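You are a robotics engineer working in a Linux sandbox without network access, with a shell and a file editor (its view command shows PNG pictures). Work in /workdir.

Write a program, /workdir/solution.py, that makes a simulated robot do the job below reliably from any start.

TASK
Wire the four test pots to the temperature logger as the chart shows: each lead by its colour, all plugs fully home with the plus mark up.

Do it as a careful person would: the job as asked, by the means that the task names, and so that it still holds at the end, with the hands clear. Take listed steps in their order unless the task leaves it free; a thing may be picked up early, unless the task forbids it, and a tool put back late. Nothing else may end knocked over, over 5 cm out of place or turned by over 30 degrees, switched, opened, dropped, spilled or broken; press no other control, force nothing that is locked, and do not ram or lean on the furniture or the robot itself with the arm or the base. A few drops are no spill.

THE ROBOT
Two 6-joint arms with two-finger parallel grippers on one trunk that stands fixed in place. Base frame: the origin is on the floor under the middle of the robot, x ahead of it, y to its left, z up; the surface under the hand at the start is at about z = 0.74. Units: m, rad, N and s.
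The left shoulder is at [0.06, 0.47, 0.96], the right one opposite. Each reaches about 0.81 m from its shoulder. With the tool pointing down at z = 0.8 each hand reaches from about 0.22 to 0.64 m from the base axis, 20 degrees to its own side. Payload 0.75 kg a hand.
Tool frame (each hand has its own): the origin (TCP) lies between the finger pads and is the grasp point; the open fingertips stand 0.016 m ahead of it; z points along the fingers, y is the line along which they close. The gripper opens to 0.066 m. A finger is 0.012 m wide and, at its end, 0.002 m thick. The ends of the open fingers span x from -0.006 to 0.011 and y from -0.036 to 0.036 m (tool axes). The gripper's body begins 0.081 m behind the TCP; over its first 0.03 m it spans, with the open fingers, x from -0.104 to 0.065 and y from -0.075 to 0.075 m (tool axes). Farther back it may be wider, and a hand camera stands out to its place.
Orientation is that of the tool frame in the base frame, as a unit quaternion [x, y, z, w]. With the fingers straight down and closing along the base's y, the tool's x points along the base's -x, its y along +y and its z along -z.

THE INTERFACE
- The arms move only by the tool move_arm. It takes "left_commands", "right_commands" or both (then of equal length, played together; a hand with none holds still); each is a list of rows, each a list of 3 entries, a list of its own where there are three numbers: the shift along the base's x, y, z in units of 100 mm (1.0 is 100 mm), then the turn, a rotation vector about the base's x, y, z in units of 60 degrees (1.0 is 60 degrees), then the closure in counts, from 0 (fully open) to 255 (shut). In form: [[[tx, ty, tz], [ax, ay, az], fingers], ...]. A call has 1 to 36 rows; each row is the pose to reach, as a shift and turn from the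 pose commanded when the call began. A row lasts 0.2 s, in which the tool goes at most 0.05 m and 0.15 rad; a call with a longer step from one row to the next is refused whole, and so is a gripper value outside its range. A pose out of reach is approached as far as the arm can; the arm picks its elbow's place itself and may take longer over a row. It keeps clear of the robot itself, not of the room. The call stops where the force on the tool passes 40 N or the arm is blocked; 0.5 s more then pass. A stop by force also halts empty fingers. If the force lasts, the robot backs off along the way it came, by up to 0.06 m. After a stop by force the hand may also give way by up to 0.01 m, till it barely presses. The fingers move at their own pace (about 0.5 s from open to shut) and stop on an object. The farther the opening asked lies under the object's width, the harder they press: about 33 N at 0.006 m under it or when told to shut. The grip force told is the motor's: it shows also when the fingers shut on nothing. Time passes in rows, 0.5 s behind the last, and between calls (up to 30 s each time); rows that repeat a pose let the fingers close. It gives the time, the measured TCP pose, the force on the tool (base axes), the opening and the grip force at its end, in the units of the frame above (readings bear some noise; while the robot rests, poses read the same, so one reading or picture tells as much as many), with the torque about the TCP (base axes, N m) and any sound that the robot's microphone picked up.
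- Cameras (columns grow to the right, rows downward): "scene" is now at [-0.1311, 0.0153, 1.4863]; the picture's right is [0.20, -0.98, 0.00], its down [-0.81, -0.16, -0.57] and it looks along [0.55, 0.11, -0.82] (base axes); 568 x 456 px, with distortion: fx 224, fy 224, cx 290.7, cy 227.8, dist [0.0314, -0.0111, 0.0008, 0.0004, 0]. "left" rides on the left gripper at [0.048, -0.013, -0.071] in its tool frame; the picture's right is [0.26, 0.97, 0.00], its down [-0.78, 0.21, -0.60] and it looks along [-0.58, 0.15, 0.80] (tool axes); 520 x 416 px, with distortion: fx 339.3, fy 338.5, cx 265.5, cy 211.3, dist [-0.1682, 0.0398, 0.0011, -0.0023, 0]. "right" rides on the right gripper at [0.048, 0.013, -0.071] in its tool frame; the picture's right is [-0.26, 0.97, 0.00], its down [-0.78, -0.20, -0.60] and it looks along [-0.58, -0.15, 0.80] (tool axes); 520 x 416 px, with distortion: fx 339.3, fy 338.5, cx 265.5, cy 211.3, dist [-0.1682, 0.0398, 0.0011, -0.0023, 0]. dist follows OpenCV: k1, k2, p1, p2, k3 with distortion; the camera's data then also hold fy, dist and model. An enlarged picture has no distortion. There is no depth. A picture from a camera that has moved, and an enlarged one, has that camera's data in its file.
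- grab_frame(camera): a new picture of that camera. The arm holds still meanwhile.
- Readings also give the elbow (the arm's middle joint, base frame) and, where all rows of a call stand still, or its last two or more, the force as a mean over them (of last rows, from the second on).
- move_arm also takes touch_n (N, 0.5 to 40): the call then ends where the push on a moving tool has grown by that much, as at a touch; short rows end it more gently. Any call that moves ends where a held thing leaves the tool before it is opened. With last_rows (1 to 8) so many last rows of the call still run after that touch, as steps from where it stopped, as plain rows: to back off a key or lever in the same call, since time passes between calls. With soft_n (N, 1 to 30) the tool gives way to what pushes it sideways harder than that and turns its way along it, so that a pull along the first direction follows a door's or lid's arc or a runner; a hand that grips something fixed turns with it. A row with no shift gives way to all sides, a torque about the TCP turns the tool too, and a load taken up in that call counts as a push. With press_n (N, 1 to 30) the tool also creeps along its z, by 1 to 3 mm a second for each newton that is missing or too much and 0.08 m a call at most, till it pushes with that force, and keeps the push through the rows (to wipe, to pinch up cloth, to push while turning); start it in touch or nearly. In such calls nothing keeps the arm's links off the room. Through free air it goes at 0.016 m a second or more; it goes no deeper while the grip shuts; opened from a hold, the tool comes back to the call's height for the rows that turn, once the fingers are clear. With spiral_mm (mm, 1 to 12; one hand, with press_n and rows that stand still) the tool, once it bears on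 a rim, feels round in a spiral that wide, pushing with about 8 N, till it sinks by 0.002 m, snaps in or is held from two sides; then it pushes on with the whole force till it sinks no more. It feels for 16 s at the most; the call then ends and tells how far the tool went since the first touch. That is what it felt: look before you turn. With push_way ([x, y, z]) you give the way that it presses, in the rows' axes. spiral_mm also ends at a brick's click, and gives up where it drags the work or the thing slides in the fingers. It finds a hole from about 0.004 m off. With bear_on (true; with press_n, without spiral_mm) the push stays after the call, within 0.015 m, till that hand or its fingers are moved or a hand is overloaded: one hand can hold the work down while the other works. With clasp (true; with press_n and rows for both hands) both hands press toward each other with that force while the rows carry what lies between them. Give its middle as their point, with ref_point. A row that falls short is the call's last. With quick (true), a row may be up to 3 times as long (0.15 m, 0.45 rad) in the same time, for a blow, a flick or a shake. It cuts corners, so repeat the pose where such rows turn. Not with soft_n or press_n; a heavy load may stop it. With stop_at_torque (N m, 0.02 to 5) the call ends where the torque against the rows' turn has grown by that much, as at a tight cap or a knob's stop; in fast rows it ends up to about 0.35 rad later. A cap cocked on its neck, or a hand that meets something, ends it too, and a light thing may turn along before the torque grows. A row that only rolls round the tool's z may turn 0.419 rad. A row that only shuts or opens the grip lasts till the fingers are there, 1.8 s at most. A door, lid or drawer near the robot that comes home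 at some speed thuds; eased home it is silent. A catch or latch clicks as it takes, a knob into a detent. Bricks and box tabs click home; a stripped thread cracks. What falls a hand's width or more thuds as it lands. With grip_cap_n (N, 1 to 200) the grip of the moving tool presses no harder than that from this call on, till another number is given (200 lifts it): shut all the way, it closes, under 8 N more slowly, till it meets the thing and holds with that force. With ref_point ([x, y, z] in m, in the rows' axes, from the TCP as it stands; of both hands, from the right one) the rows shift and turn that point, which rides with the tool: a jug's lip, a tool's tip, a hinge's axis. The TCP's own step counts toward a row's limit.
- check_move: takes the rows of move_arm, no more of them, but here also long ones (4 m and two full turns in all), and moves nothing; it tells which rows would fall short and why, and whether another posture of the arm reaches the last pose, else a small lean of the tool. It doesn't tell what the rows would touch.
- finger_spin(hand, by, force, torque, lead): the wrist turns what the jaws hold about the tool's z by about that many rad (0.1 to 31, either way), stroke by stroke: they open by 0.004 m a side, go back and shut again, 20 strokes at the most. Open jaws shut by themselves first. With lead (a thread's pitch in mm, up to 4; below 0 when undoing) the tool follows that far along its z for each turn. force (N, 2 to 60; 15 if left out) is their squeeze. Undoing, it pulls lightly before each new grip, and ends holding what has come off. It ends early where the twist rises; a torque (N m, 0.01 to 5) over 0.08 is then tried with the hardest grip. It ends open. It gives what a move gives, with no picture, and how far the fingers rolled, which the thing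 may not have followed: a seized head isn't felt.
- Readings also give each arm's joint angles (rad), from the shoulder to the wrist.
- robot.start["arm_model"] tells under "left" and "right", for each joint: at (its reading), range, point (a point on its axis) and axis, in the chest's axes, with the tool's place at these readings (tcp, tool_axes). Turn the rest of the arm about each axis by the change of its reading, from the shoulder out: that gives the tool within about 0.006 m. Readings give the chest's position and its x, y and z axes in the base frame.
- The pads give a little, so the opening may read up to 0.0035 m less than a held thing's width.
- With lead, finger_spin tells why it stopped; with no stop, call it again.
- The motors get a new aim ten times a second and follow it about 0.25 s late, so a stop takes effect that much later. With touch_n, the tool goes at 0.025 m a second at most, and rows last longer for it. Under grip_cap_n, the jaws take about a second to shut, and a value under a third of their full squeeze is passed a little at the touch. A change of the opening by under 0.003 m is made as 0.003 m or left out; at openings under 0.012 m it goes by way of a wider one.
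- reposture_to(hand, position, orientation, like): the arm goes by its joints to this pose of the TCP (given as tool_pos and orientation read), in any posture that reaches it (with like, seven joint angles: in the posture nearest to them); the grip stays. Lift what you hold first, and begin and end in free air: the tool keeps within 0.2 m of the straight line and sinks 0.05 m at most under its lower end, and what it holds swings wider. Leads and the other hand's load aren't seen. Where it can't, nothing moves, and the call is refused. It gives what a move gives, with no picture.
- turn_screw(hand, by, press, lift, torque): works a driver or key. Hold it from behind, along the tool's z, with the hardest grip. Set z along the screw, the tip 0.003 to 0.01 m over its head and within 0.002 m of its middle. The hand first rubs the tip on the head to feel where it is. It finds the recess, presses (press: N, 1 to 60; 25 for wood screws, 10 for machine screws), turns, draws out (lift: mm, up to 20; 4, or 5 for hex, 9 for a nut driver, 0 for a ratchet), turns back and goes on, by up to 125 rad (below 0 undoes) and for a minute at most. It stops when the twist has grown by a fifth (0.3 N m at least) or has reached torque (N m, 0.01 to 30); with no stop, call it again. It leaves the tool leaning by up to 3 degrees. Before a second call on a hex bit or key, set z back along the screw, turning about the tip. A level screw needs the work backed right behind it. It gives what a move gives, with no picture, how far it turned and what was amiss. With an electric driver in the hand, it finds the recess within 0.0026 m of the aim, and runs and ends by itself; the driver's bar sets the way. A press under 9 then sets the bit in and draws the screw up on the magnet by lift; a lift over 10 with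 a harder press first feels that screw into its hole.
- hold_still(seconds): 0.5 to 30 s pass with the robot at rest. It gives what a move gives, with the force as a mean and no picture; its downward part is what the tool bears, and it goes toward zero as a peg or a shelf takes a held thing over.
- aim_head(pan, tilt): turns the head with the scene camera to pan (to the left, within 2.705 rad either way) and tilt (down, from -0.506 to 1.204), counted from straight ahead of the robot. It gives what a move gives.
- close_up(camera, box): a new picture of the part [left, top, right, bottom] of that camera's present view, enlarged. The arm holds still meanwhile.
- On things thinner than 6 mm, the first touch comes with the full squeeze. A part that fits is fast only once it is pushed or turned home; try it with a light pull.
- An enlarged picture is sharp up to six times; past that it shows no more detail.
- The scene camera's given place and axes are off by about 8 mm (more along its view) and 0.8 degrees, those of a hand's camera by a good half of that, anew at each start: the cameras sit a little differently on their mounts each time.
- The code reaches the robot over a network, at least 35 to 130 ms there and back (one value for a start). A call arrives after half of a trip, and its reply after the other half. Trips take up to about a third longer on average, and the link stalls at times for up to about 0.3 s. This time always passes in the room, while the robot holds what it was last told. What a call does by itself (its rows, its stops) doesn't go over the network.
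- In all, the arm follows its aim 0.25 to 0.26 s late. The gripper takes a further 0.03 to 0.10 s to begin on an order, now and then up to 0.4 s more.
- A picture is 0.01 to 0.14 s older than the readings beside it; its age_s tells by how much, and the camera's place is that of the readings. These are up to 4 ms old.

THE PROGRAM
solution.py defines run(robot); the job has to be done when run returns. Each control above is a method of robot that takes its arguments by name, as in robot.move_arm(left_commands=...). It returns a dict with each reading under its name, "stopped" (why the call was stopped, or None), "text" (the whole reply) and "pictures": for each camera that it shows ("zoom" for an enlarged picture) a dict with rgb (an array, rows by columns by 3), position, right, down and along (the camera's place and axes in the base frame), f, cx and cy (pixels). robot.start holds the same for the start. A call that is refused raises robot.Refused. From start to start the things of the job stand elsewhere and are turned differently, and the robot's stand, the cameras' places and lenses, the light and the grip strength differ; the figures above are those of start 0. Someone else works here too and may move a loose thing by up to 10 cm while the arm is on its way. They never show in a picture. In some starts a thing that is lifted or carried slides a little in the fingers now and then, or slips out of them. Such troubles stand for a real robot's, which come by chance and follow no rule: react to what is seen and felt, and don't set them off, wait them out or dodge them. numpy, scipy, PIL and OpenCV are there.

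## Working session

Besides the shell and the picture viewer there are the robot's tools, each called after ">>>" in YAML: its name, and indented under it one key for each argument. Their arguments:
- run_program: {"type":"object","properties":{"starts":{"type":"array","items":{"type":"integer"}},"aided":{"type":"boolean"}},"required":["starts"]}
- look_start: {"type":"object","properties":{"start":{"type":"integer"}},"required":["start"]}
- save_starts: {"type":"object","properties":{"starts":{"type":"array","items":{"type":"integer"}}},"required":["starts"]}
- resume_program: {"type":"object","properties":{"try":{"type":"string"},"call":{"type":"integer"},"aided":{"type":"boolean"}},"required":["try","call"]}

Start 0 reads:
time_s: 0.0
left_tool_pos: [0.3438, 0.239, 1.0628]
left_orientation: [0.0, 1.0, 0.004, -0.004]
left_force: [0.6, 0.6, 0.3]
left_wrist_torque: [0.0, -0.02, -0.01]
left_finger_gap: 0.066
left_grasp_force: 0.0
left_joint angles: [0.684, 0.03, 0.0, 1.525, 0.0, 1.599, 0.682]
left_elbow: [0.1129, 0.427, 1.2582]
right_tool_pos: [0.3467, -0.0699, 0.9934]
right_orientation: [0.0, 1.0, -0.006, -0.004]
right_force: [-0.2, -0.4, -0.4]
right_wrist_torque: [0.05, 0.05, -0.01]
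right_finger_gap: 0.066
right_grasp_force: 0.1
right_joint angles: [0.949, 0.496, 0.0, 1.082, 0.0, 1.578, 0.948]
right_elbow: [0.1739, -0.3109, 1.1951]
chest position: [0.0, -0.0, 0.96]
chest axes: [[1.0, 0.0, 0.0], [0.0, 1.0, 0.0], [0.0, 0.0, 1.0]]
head pan, tilt: [0.199, 0.97]
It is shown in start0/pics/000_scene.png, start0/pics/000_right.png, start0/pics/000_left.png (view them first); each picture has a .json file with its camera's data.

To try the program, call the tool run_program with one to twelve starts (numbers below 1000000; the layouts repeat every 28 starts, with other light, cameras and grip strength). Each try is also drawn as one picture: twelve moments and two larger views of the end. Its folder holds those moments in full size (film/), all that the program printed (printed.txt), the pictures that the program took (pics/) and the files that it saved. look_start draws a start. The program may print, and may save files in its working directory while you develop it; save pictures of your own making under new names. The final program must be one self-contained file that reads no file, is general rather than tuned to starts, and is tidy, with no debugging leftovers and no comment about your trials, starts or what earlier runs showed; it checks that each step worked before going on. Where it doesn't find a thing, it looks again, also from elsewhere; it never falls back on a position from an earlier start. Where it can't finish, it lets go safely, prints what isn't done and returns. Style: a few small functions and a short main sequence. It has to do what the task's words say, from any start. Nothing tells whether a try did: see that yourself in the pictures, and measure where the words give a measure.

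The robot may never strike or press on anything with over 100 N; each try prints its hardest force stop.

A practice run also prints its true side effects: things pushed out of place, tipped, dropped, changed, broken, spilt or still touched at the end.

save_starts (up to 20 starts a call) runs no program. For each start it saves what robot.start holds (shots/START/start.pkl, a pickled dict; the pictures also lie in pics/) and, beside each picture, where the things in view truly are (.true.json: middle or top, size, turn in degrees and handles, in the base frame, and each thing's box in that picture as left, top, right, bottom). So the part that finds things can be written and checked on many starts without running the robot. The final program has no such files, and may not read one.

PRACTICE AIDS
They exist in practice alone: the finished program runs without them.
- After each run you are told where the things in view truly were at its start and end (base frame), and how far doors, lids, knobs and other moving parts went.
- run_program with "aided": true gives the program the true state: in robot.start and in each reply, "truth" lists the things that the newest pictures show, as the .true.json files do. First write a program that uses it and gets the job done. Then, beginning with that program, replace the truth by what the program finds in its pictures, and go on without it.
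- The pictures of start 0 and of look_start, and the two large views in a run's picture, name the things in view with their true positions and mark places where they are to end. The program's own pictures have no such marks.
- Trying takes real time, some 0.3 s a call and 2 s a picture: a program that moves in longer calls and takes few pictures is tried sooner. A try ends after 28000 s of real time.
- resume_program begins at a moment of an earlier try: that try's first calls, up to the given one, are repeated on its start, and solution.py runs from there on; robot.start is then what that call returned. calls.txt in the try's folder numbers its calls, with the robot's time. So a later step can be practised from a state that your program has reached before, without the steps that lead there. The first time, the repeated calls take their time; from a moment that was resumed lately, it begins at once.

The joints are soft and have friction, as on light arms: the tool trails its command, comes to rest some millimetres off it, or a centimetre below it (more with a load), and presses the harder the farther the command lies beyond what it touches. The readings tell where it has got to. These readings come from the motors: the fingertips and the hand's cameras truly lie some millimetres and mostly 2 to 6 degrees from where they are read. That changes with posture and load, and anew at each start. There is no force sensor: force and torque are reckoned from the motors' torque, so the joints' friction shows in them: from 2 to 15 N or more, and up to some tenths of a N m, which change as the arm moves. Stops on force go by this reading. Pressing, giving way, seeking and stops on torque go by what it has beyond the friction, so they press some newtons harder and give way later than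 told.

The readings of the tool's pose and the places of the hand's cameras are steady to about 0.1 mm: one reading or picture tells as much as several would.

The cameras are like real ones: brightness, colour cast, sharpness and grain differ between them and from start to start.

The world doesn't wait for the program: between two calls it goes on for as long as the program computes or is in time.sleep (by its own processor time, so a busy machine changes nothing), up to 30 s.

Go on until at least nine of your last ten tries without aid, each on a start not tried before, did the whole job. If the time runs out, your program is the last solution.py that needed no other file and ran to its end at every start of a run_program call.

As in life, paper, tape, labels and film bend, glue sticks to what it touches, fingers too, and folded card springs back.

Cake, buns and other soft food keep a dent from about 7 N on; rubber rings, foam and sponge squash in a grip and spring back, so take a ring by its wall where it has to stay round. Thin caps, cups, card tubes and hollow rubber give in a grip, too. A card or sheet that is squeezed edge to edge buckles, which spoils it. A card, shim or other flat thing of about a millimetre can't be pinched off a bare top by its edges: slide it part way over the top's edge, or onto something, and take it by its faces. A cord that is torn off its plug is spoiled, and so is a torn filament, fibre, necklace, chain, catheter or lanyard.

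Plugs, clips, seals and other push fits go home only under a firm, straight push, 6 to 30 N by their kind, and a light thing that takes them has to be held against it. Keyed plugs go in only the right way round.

```bash
cd /workdir; ls -laR . | head -50; cat start0/pics/*.json
```

```text
.:
total 16
drwxr-xr-x  4 agent agent 4096 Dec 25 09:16 .
drwxr-xr-x 22 root  root  4096 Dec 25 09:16 ..
drwxr-xr-x  2 agent agent 4096 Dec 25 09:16 pics
drwxr-xr-x  3 agent agent 4096 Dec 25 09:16 start0

./pics:
total 8
drwxr-xr-x 2 agent agent 4096 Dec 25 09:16 .
drwxr-xr-x 4 agent agent 4096 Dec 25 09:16 ..

./start0:
total 12
drwxr-xr-x 3 agent agent 4096 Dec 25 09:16 .
drwxr-xr-x 4 agent agent 4096 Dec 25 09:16 ..
drwxr-xr-x 2 agent agent 4096 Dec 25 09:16 pics

./start0/pics:
total 972
drwxr-xr-x 2 agent agent   4096 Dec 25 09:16 .
drwxr-xr-x 3 agent agent   4096 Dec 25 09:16 ..
-rw-r--r-- 1 agent agent    275 Jan  1  1970 000_left.json
-rw-r--r-- 1 agent agent 317667 Jan  1  1970 000_left.png
-rw-r--r-- 1 agent agent    279 Jan  1  1970 000_right.json
-rw-r--r-- 1 agent agent 326176 Jan  1  1970 000_right.png
-rw-r--r-- 1 agent agent    277 Jan  1  1970 000_scene.json
-rw-r--r-- 1 agent agent 323849 Jan  1  1970 000_scene.png
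{"position": [0.2978, 0.2267, 1.133], "right": [-0.2544, 0.967, 0.0087], "down": [0.7802, 0.1999, 0.5927], "along": [0.5715, 0.1576, -0.8054], "f": 339.3, "cx": 265.5, "cy": 211.3, "fy": 338.5, "dist": [-0.1682, 0.0398, 0.0011, -0.0023, 0], "model": "radial", "age_s": 0.048}{"position": [0.2986, -0.0566, 1.064], "right": [0.2559, 0.9666, -0.0145], "down": [0.7792, -0.1974, 0.5948], "along": [0.5721, -0.1634, -0.8037], "f": 339.3, "cx": 265.5, "cy": 211.3, "fy": 338.5, "dist": [-0.1682, 0.0398, 0.0011, -0.0023, 0], "model": "radial", "age_s": 0.035}{"position": [-0.1311, 0.0153, 1.4863], "right": [0.1982, -0.9802, 0.0], "down": [-0.8083, -0.1634, -0.5657], "along": [0.5544, 0.1121, -0.8246], "f": 224.0, "cx": 290.7, "cy": 227.8, "fy": 224.0, "dist": [0.0314, -0.0111, 0.0008, 0.0004, 0], "model": "radial", "age_s": 0.027}
```

View /workdir/start0/pics/000_scene.png

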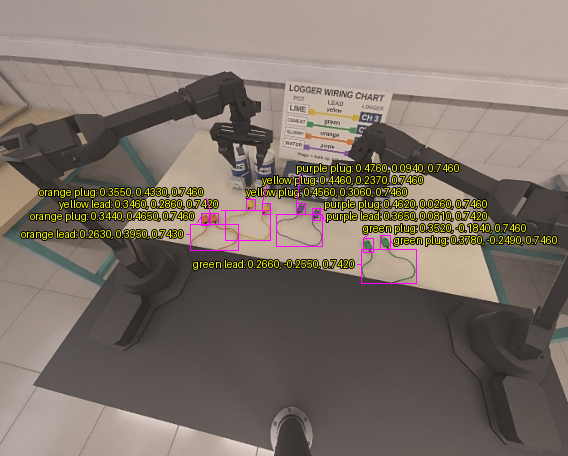

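View /workdir/start0/pics/000_right.png

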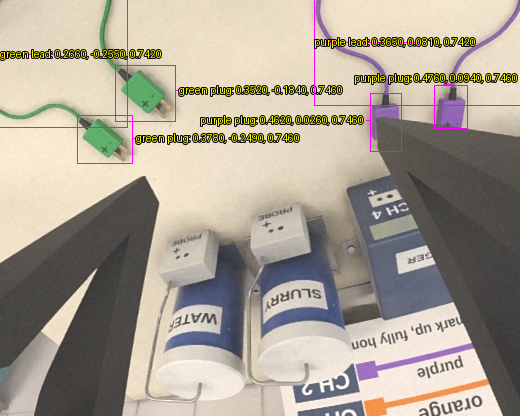

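View /workdir/start0/pics/000_left.png

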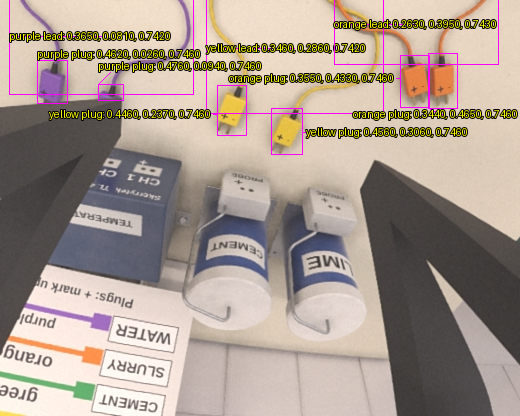

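>>> save_starts:
  starts: [0,1,2,3,4,5,6,7,8,9,10,11,12,13,14,15,16,17,18,19]

```text
shots/0: start.pkl, pics/000_scene.true.json, pics/000_right.true.json, pics/000_left.true.json
shots/1: start.pkl, pics/000_scene.true.json, pics/000_right.true.json, pics/000_left.true.json
shots/2: start.pkl, pics/000_scene.true.json, pics/000_right.true.json, pics/000_left.true.json
shots/3: start.pkl, pics/000_scene.true.json, pics/000_right.true.json, pics/000_left.true.json
shots/4: start.pkl, pics/000_scene.true.json, pics/000_right.true.json, pics/000_left.true.json
shots/5: start.pkl, pics/000_scene.true.json, pics/000_right.true.json, pics/000_left.true.json
shots/6: start.pkl, pics/000_scene.true.json, pics/000_right.true.json, pics/000_left.true.json
shots/7: start.pkl, pics/000_scene.true.json, pics/000_right.true.json, pics/000_left.true.json
shots/8: start.pkl, pics/000_scene.true.json, pics/000_right.true.json, pics/000_left.true.json
shots/9: start.pkl, pics/000_scene.true.json, pics/000_right.true.json, pics/000_left.true.json
shots/10: start.pkl, pics/000_scene.true.json, pics/000_right.true.json, pics/000_left.true.json
shots/11: start.pkl, pics/000_scene.true.json, pics/000_right.true.json, pics/000_left.true.json
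shots/12: start.pkl, pics/000_scene.true.json, pics/000_right.true.json, pics/000_left.true.json
shots/13: start.pkl, pics/000_scene.true.json, pics/000_right.true.json, pics/000_left.true.json
shots/14: start.pkl, pics/000_scene.true.json, pics/000_right.true.json, pics/000_left.true.json
shots/15: start.pkl, pics/000_scene.true.json, pics/000_right.true.json, pics/000_left.true.json
shots/16: start.pkl, pics/000_scene.true.json, pics/000_right.true.json, pics/000_left.true.json
shots/17: start.pkl, pics/000_scene.true.json, pics/000_right.true.json, pics/000_left.true.json
shots/18: start.pkl, pics/000_scene.true.json, pics/000_right.true.json, pics/000_left.true.json
shots/19: start.pkl, pics/000_scene.true.json, pics/000_right.true.json, pics/000_left.true.json
```

>>> save_starts:
  starts: [20,21,22,23,24,25,26,27,28,29]

```text
shots/20: start.pkl, pics/000_scene.true.json, pics/000_right.true.json, pics/000_left.true.json
shots/21: start.pkl, pics/000_scene.true.json, pics/000_right.true.json, pics/000_left.true.json
shots/22: start.pkl, pics/000_scene.true.json, pics/000_right.true.json, pics/000_left.true.json
shots/23: start.pkl, pics/000_scene.true.json, pics/000_right.true.json, pics/000_left.true.json
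shots/24: start.pkl, pics/000_scene.true.json, pics/000_right.true.json, pics/000_left.true.json
shots/25: start.pkl, pics/000_scene.true.json, pics/000_right.true.json, pics/000_left.true.json
shots/26: start.pkl, pics/000_scene.true.json, pics/000_right.true.json, pics/000_left.true.json
shots/27: start.pkl, pics/000_scene.true.json, pics/000_right.true.json, pics/000_left.true.json
shots/28: start.pkl, pics/000_scene.true.json, pics/000_right.true.json, pics/000_left.true.json
shots/29: start.pkl, pics/000_scene.true.json, pics/000_right.true.json, pics/000_left.true.json
```

```bash
cd /workdir; ls -R shots | head -40; nproc; free -g; python3 -V; python3 -c "import cv2, scipy, numpy, PIL; print(cv2.__version__, scipy.__version__, numpy.__version__, PIL.__version__)"; pip list 2>/dev/null; fc-list | head
```

```text
shots:
0
1
10
11
12
13
14
15
16
17
18
19
2
20
21
22
23
24
25
26
27
28
29
3
4
5
6
7
8
9

shots/0:
pics
start.pkl

shots/0/pics:
000_left.json
000_left.png
000_left.true.json
2
               total        used        free      shared  buff/cache   available
Mem:               3           0           3           0           0           3
Swap:              0           0           0
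Python 3.13.15
4.12.0 1.16.1 2.3.5 12.3.0bash: fc-list: command not found
```

```bash
cd /workdir; mkdir -p v; python3 -c "
import cv2,numpy as np
for k in range(0,30,6):
    ims=[cv2.imread(f'shots/{i}/pics/000_scene.png') for i in range(k,k+6)]
    ims=[cv2.resize(i[60:330,100:480],None,fx=1.7,fy=1.7,interpolation=cv2.INTER_CUBIC) for i in ims]
    cv2.imwrite(f'v/sc{k}.png',np.vstack([np.hstack(ims[:3]),np.hstack(ims[3:])]))
"
```

```text
(no output)
```

View /workdir/v/sc0.png

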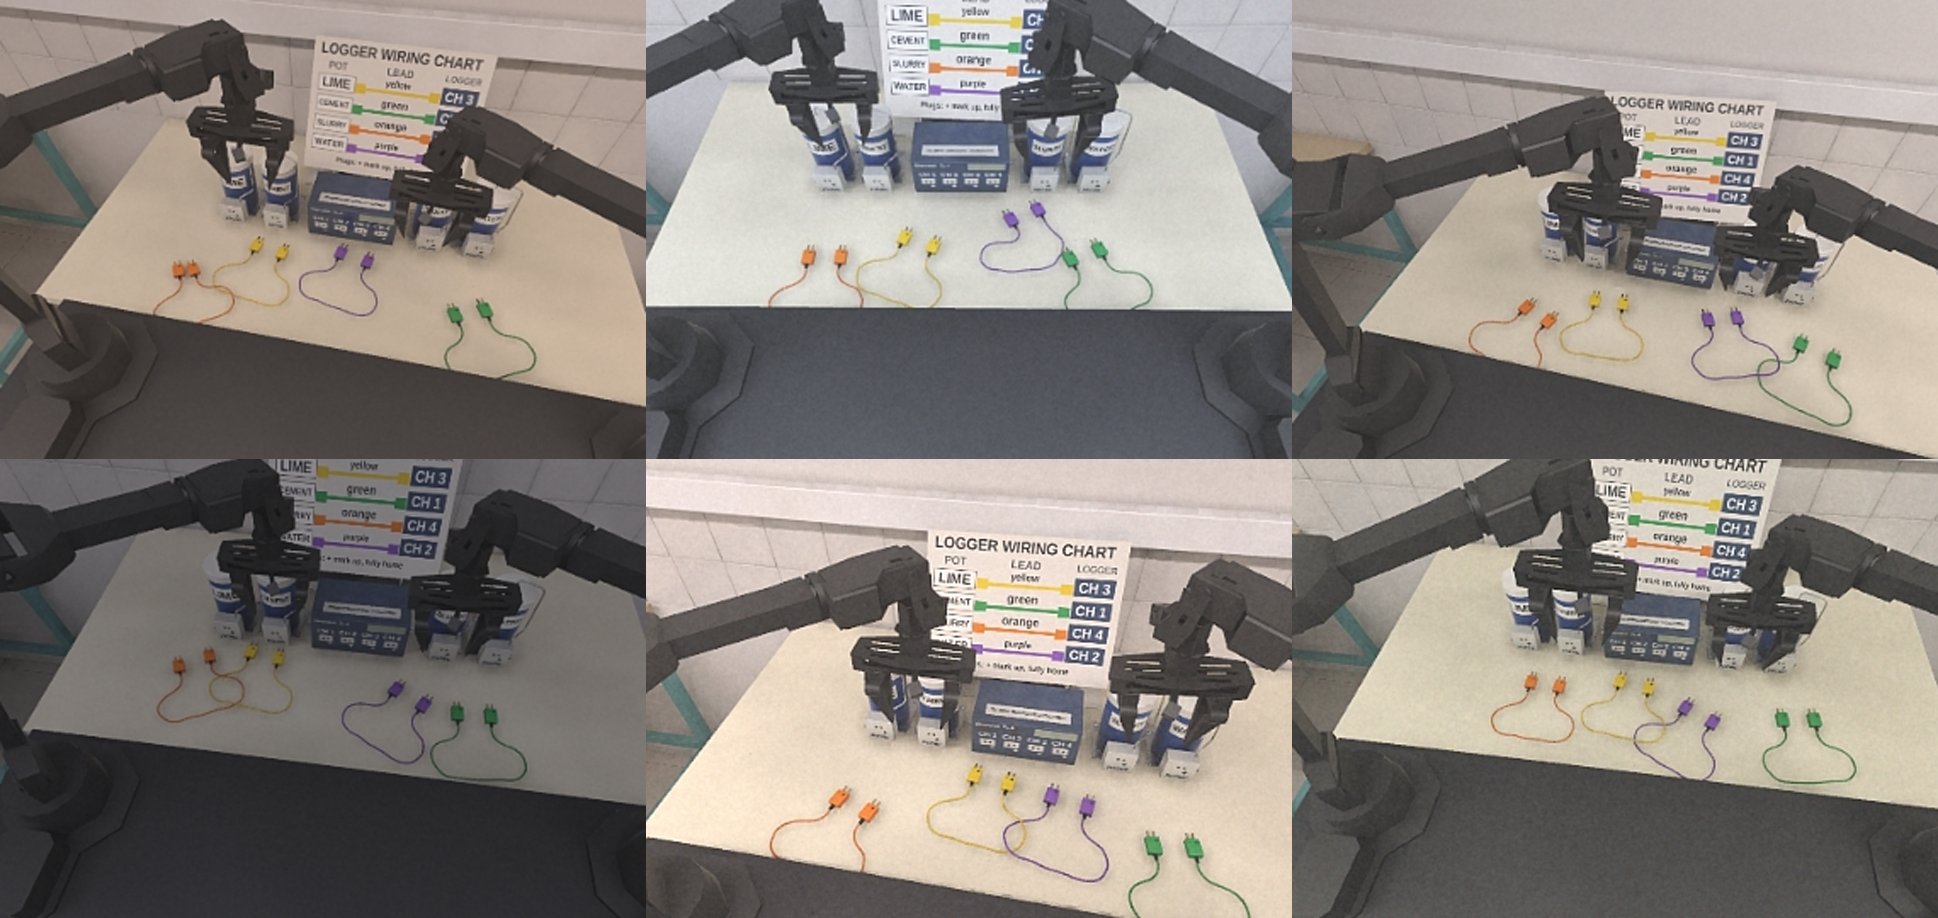

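View /workdir/v/sc6.png

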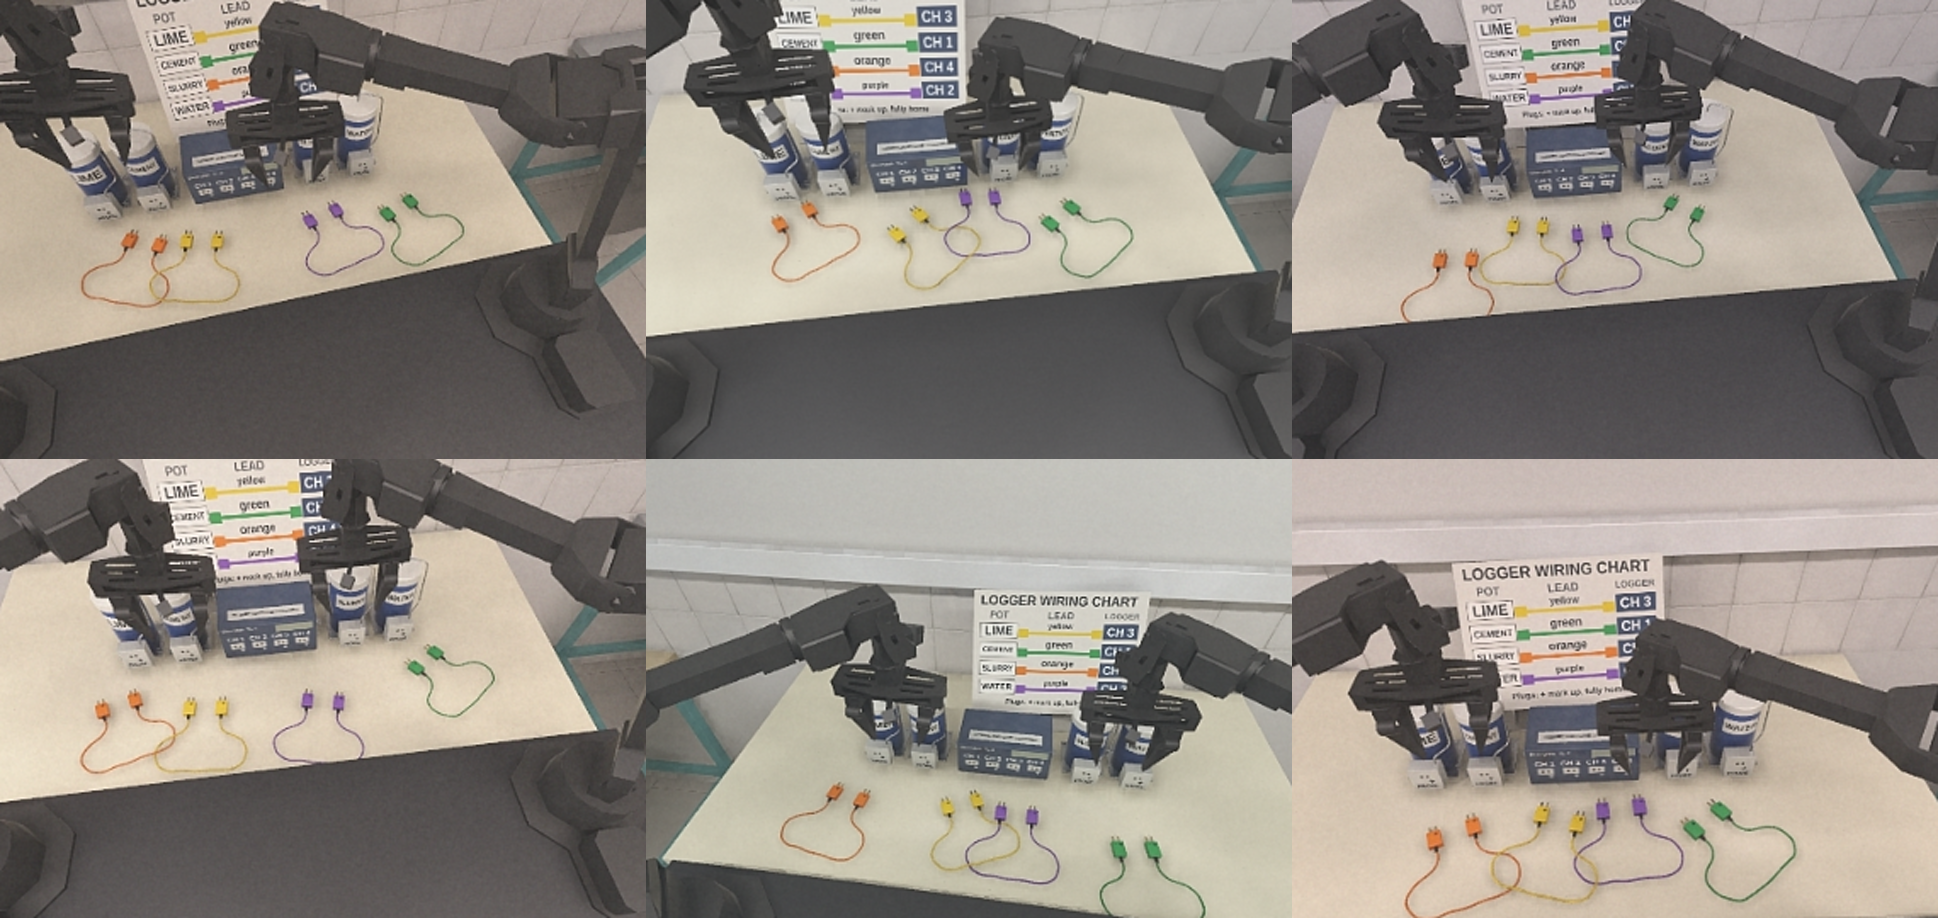

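View /workdir/v/sc12.png

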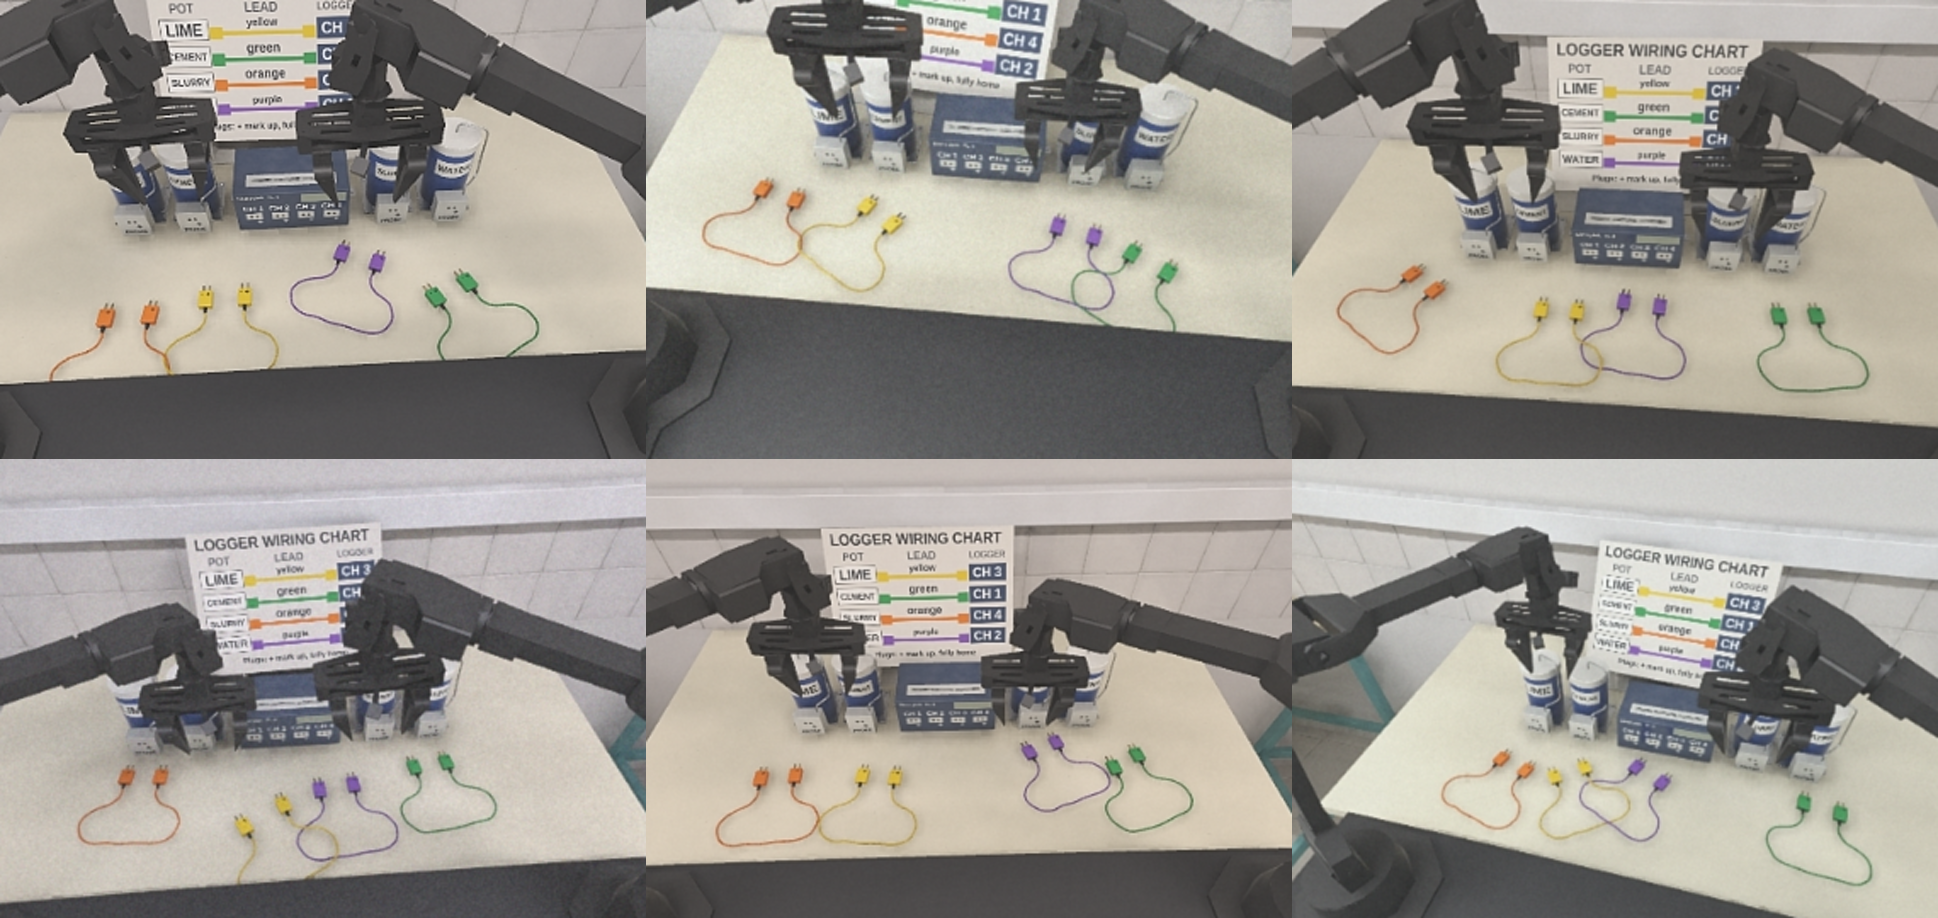

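View /workdir/v/sc18.png

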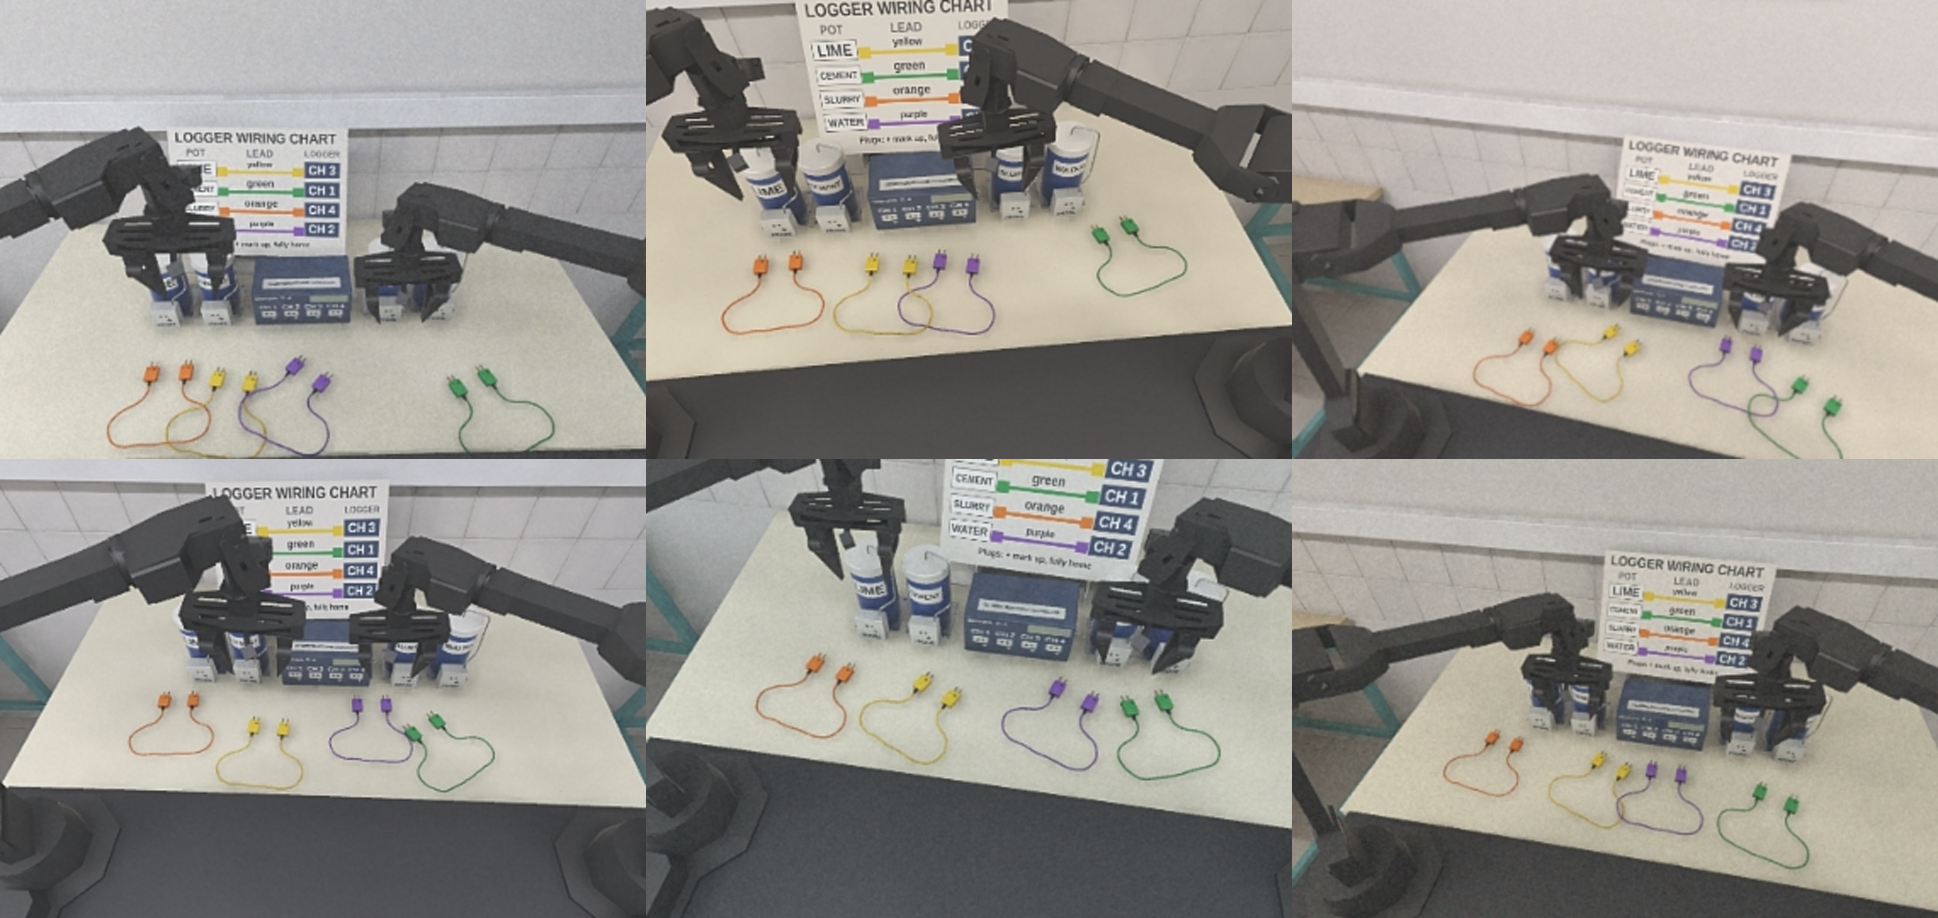

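View /workdir/v/sc24.png

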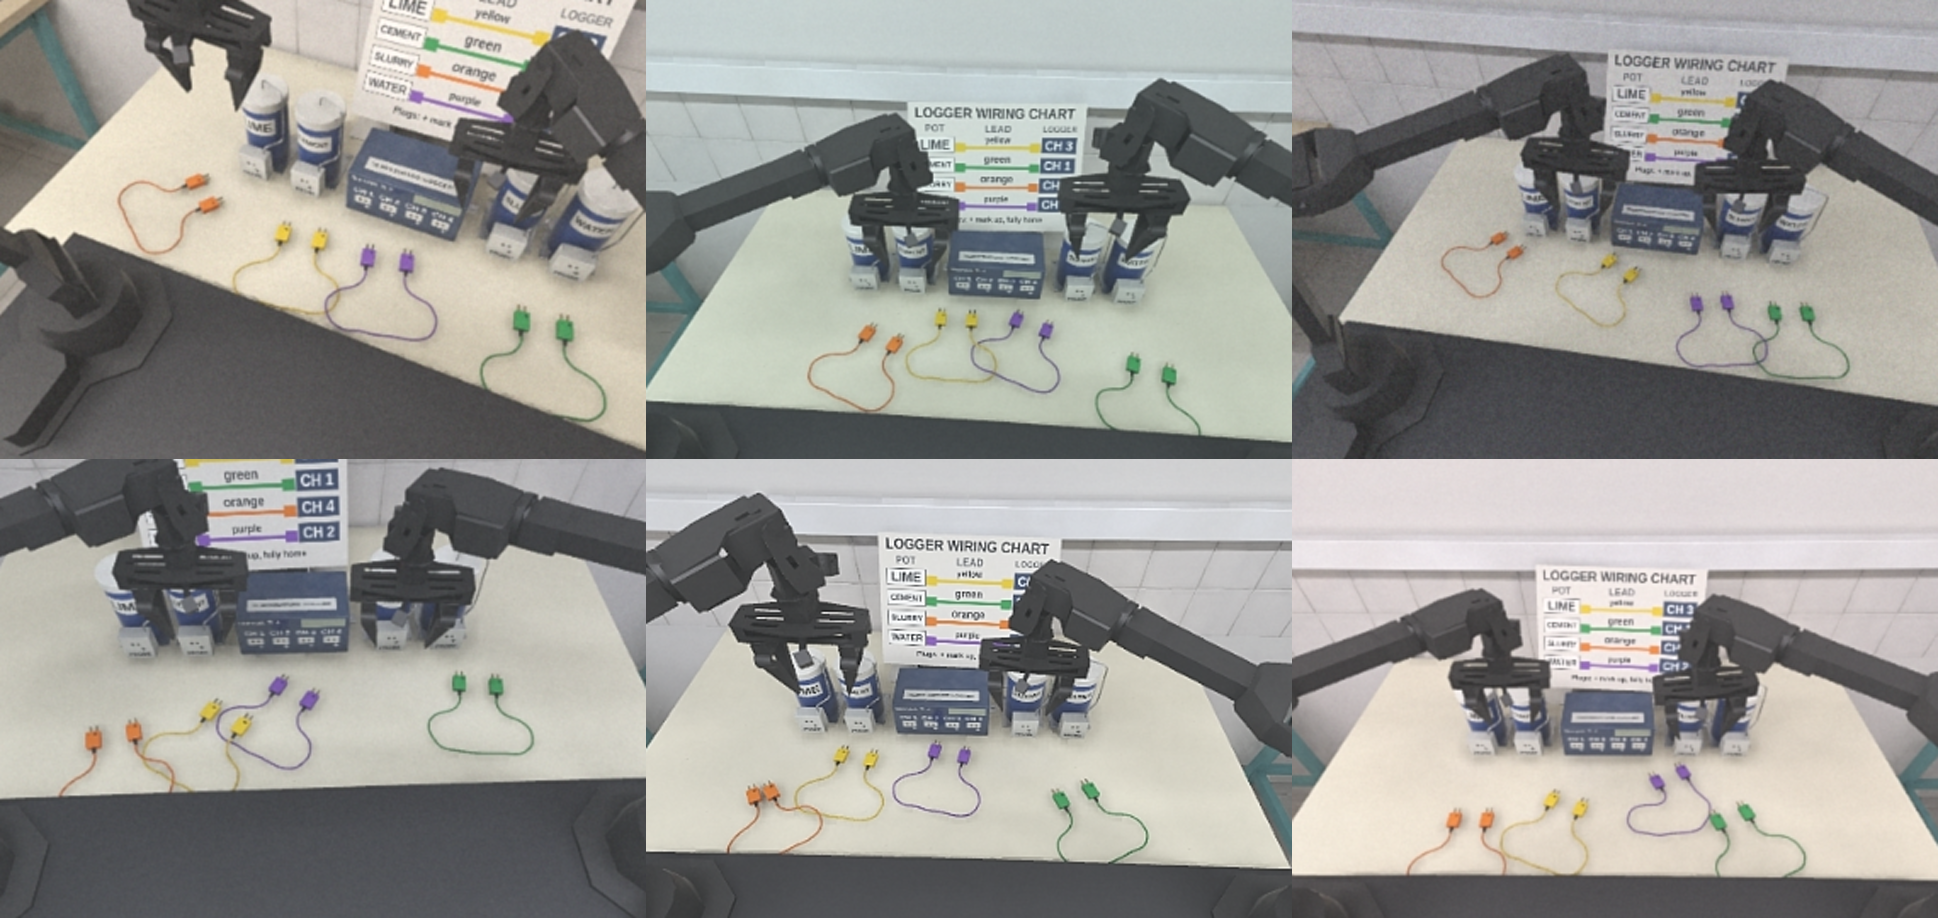

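```bash
cd /workdir; python3 -c "
import json,pickle,numpy as np
names=set()
for i in range(30):
    t=json.load(open(f'shots/{i}/pics/000_scene.true.json'))['things']
    s=pickle.load(open(f'shots/{i}/start.pkl','rb'))
    for c in ['scene','left','right']:
        for x in json.load(open(f'shots/{i}/pics/000_{c}.true.json'))['things']: names.add(x['name'])
    print(i,' '.join('%s(%.2f,%.2f,%d)'%(x['name'][0],x['centre'][0],x['centre'][1],x['yaw']+90) for x in t if 'plug' in x['name']), 'z',t[1]['centre'][2], s['chest position'], s['head pan, tilt'], round(s['pictures']['scene']['f']), round(s['pictures']['left']['f']))
print(names)
"
```

```text
0 y(0.46,0.31,-8) y(0.45,0.24,-8) g(0.35,-0.18,21) g(0.38,-0.25,21) o(0.34,0.47,30) o(0.35,0.43,38) p(0.48,0.09,-12) p(0.46,0.03,-12) z 0.746 [0.0, -0.0, 0.96] [0.199, 0.97] 224 339
1 y(0.39,0.15,-19) y(0.37,0.09,-19) g(0.34,-0.21,20) g(0.36,-0.28,20) o(0.34,0.36,1) o(0.34,0.29,1) p(0.45,-0.09,25) p(0.47,-0.15,25) z 0.746 [0.0001, -0.0002, 0.9599] [0.016, 1.063] 237 339
2 y(0.42,0.20,5) y(0.43,0.13,5) g(0.41,-0.29,-20) g(0.39,-0.35,-20) o(0.36,0.35,-21) o(0.34,0.28,-21) p(0.43,-0.08,18) p(0.45,-0.15,18) z 0.746 [0.0001, -0.0001, 0.96] [0.237, 0.873] 226 339
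3 y(0.49,0.28,-5) y(0.48,0.21,-1) g(0.38,-0.20,2) g(0.39,-0.27,2) o(0.43,0.43,24) o(0.47,0.37,23) p(0.43,-0.07,-29) p(0.40,-0.13,-29) z 0.746 [-0.0001, 0.0, 0.9599] [0.131, 1.07] 237 339
4 y(0.46,0.12,-7) y(0.45,0.05,-8) g(0.36,-0.22,7) g(0.37,-0.29,7) o(0.36,0.37,-17) o(0.34,0.30,-17) p(0.44,-0.04,-11) p(0.43,-0.11,-11) z 0.746 [-0.0001, 0.0001, 0.96] [0.183, 0.829] 274 339
5 y(0.46,0.09,-9) y(0.44,0.02,-4) g(0.39,-0.28,6) g(0.40,-0.35,6) o(0.43,0.30,-2) o(0.42,0.23,-2) p(0.40,-0.07,-27) p(0.37,-0.13,-26) z 0.746 [0.0, -0.0, 0.9602] [0.145, 1.052] 228 339
6 y(0.42,0.17,-13) y(0.41,0.10,-14) g(0.39,-0.31,20) g(0.41,-0.37,20) o(0.45,0.29,-24) o(0.42,0.23,-24) p(0.41,-0.12,14) p(0.43,-0.19,14) z 0.746 [0.0, 0.0001, 0.96] [-0.229, 1.077] 225 339
7 y(0.40,0.09,35) y(0.45,0.04,35) g(0.39,-0.25,34) g(0.43,-0.31,34) o(0.46,0.35,29) o(0.49,0.29,29) p(0.49,-0.07,4) p(0.48,-0.14,2) z 0.746 [0.0002, -0.0001, 0.96] [-0.119, 1.063] 237 339
8 y(0.45,0.19,-7) y(0.44,0.12,-7) g(0.48,-0.20,-35) g(0.44,-0.25,-35) o(0.36,0.35,-4) o(0.36,0.28,-4) p(0.41,0.04,3) p(0.41,-0.03,2) z 0.746 [0.0, 0.0001, 0.96] [-0.091, 1.072] 227 339
9 y(0.39,0.22,-5) y(0.39,0.15,-5) g(0.44,-0.30,35) g(0.48,-0.36,35) o(0.41,0.41,16) o(0.43,0.34,16) p(0.38,-0.04,-12) p(0.36,-0.11,-12) z 0.747 [-0.0001, 0.0001, 0.9602] [-0.134, 1.066] 232 339
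10 y(0.41,0.15,24) y(0.44,0.08,24) g(0.36,-0.23,7) g(0.37,-0.29,7) o(0.42,0.42,-11) o(0.41,0.35,-11) p(0.41,0.02,-1) p(0.41,-0.05,-1) z 0.746 [0.0, -0.0001, 0.9599] [0.138, 0.784] 236 339
11 y(0.45,0.11,-9) y(0.42,0.04,-13) g(0.40,-0.17,35) g(0.44,-0.23,35) o(0.41,0.30,19) o(0.43,0.24,20) p(0.45,-0.00,3) p(0.46,-0.07,5) z 0.746 [-0.0001, 0.0, 0.96] [-0.056, 0.787] 290 339
12 y(0.36,0.19,2) y(0.36,0.12,1) g(0.34,-0.22,25) g(0.37,-0.28,25) o(0.34,0.36,-2) o(0.34,0.29,-4) p(0.46,-0.06,-23) p(0.43,-0.13,-23) z 0.746 [0.0001, -0.0001, 0.9601] [-0.037, 0.963] 290 339
13 y(0.43,0.25,-25) y(0.40,0.20,-33) g(0.37,-0.25,-31) g(0.34,-0.31,-31) o(0.46,0.47,-12) o(0.44,0.39,-8) p(0.42,-0.12,-15) p(0.40,-0.18,-15) z 0.746 [-0.0, -0.0, 0.96] [0.086, 1.051] 281 339
14 y(0.40,0.19,-1) y(0.40,0.12,-2) g(0.42,-0.27,4) g(0.42,-0.34,4) o(0.47,0.47,-33) o(0.44,0.41,-33) p(0.43,0.03,-6) p(0.43,-0.04,-6) z 0.746 [0.0001, -0.0001, 0.9598] [0.07, 0.897] 278 339
15 y(0.33,0.12,28) y(0.38,0.05,21) g(0.45,-0.23,7) g(0.46,-0.30,7) o(0.47,0.37,-4) o(0.46,0.30,-4) p(0.41,-0.03,6) p(0.41,-0.10,6) z 0.746 [-0.0, -0.0, 0.9599] [-0.066, 0.852] 266 339
16 y(0.40,0.21,-5) y(0.40,0.14,-5) g(0.41,-0.33,9) g(0.44,-0.39,10) o(0.40,0.42,4) o(0.41,0.35,4) p(0.46,-0.15,21) p(0.48,-0.21,17) z 0.746 [0.0002, 0.0, 0.96] [-0.03, 0.88] 249 339
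17 y(0.40,0.30,36) y(0.44,0.24,36) g(0.47,-0.23,-8) g(0.46,-0.30,-8) o(0.42,0.44,-16) o(0.41,0.37,-16) p(0.47,0.13,-25) p(0.45,0.07,-25) z 0.746 [0.0001, -0.0001, 0.9599] [0.253, 0.84] 249 339
18 y(0.38,0.20,-7) y(0.37,0.14,-9) g(0.35,-0.28,20) g(0.37,-0.35,20) o(0.40,0.34,2) o(0.40,0.27,2) p(0.41,0.05,-38) p(0.37,-0.01,-38) z 0.747 [-0.0001, 0.0001, 0.9602] [-0.035, 0.78] 251 339
19 y(0.43,0.14,-6) y(0.42,0.07,-10) g(0.46,-0.34,15) g(0.48,-0.41,15) o(0.45,0.37,3) o(0.45,0.30,3) p(0.43,0.01,-13) p(0.41,-0.06,-13) z 0.746 [-0.0002, 0.0001, 0.96] [-0.079, 0.984] 260 339
20 y(0.45,0.17,-32) y(0.42,0.11,-32) g(0.41,-0.27,-32) g(0.37,-0.33,-31) o(0.39,0.37,-11) o(0.38,0.30,-11) p(0.48,-0.11,-8) p(0.47,-0.18,-8) z 0.746 [0.0001, 0.0001, 0.96] [0.227, 0.775] 226 339
21 y(0.39,0.19,-4) y(0.39,0.12,-4) g(0.38,-0.18,33) g(0.42,-0.23,33) o(0.46,0.42,4) o(0.47,0.35,4) p(0.46,-0.05,2) p(0.47,-0.12,2) z 0.746 [-0.0, -0.0001, 0.9599] [0.049, 0.991] 227 339
22 y(0.42,0.21,-25) y(0.40,0.14,-25) g(0.43,-0.20,20) g(0.45,-0.27,20) o(0.44,0.44,-14) o(0.42,0.37,-14) p(0.45,-0.06,-22) p(0.43,-0.13,-22) z 0.746 [-0.0001, 0.0, 0.9599] [0.159, 1.025] 271 339
23 y(0.45,0.17,-21) y(0.43,0.10,-21) g(0.43,-0.21,-20) g(0.40,-0.28,-20) o(0.48,0.45,-9) o(0.47,0.39,-9) p(0.44,0.04,-2) p(0.44,-0.03,-2) z 0.746 [0.0, -0.0002, 0.9599] [0.175, 0.869] 231 339
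24 y(0.37,0.32,10) y(0.38,0.25,10) g(0.36,-0.13,9) g(0.37,-0.20,9) o(0.42,0.54,-37) o(0.38,0.48,-37) p(0.38,0.16,12) p(0.40,0.09,13) z 0.746 [0.0001, -0.0001, 0.9602] [0.387, 1.026] 287 339
25 y(0.45,0.10,0) y(0.45,0.03,0) g(0.36,-0.31,-17) g(0.34,-0.38,-17) o(0.40,0.26,-21) o(0.38,0.19,-21) p(0.46,-0.07,-21) p(0.44,-0.14,-21) z 0.746 [0.0001, 0.0, 0.9598] [0.061, 0.822] 243 339
26 y(0.47,0.14,-31) y(0.44,0.07,-31) g(0.38,-0.26,5) g(0.39,-0.33,6) o(0.51,0.43,-35) o(0.47,0.38,-35) p(0.38,-0.08,12) p(0.40,-0.15,11) z 0.746 [0.0, 0.0001, 0.9598] [0.152, 0.927] 229 339
27 y(0.39,0.19,-31) y(0.35,0.13,-31) g(0.44,-0.29,-9) g(0.43,-0.36,-9) o(0.33,0.39,13) o(0.34,0.32,16) p(0.44,0.06,-31) p(0.41,0.00,-31) z 0.746 [-0.0001, -0.0, 0.9599] [-0.052, 1.025] 281 339
28 y(0.46,0.31,-8) y(0.45,0.24,-8) g(0.35,-0.18,21) g(0.38,-0.25,21) o(0.34,0.47,30) o(0.35,0.43,38) p(0.48,0.09,-12) p(0.46,0.03,-12) z 0.746 [-0.0002, 0.0001, 0.9601] [0.028, 0.874] 242 339
29 y(0.39,0.15,-19) y(0.37,0.09,-19) g(0.34,-0.21,20) g(0.36,-0.28,20) o(0.34,0.36,1) o(0.34,0.29,1) p(0.45,-0.09,25) p(0.47,-0.15,25) z 0.746 [0.0, 0.0, 0.96] [0.002, 0.831] 233 339
{'orange plug', 'purple lead', 'green plug', 'purple plug', 'yellow plug', 'orange lead', 'wiring chart', 'green lead', 'yellow lead'}
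```

```bash
cd /workdir; cat > solution.py <<'EOF'
import numpy as np, time, os, pickle
def run(robot):
    print(os.getcwd(), os.listdir('.'))
    print(robot.start.get('truth'))
    t=time.time()
    n=8
    r=robot.move_arm(left_commands=[[[-0.5*(i+1)/n,1.5*(i+1)/n,0],[0,0,0],0] for i in range(n)], right_commands=[[[-0.5*(i+1)/n,-2.5*(i+1)/n,0.5*(i+1)/n],[0,0,0],0] for i in range(n)])
    print(time.time()-t, r['text'], list(r['pictures']), type(r['pictures']), r.keys())
    t=time.time()
    r=robot.grab_frame(camera='scene')
    print(time.time()-t, r['text'], list(r['pictures']))
    for box in ([200,60,420,240],[280,150,375,226],[215,135,310,211],[340,150,435,226],[230,185,325,261]):
        t=time.time()
        r=robot.close_up(camera='scene',box=box)
        p=r['pictures']['zoom']
        print(time.time()-t, r['text'], list(r['pictures']), {k:(v.shape if k=='rgb' else v) for k,v in p.items()})
    print(r.get('truth'))
EOF
```

```text
(no output)
```

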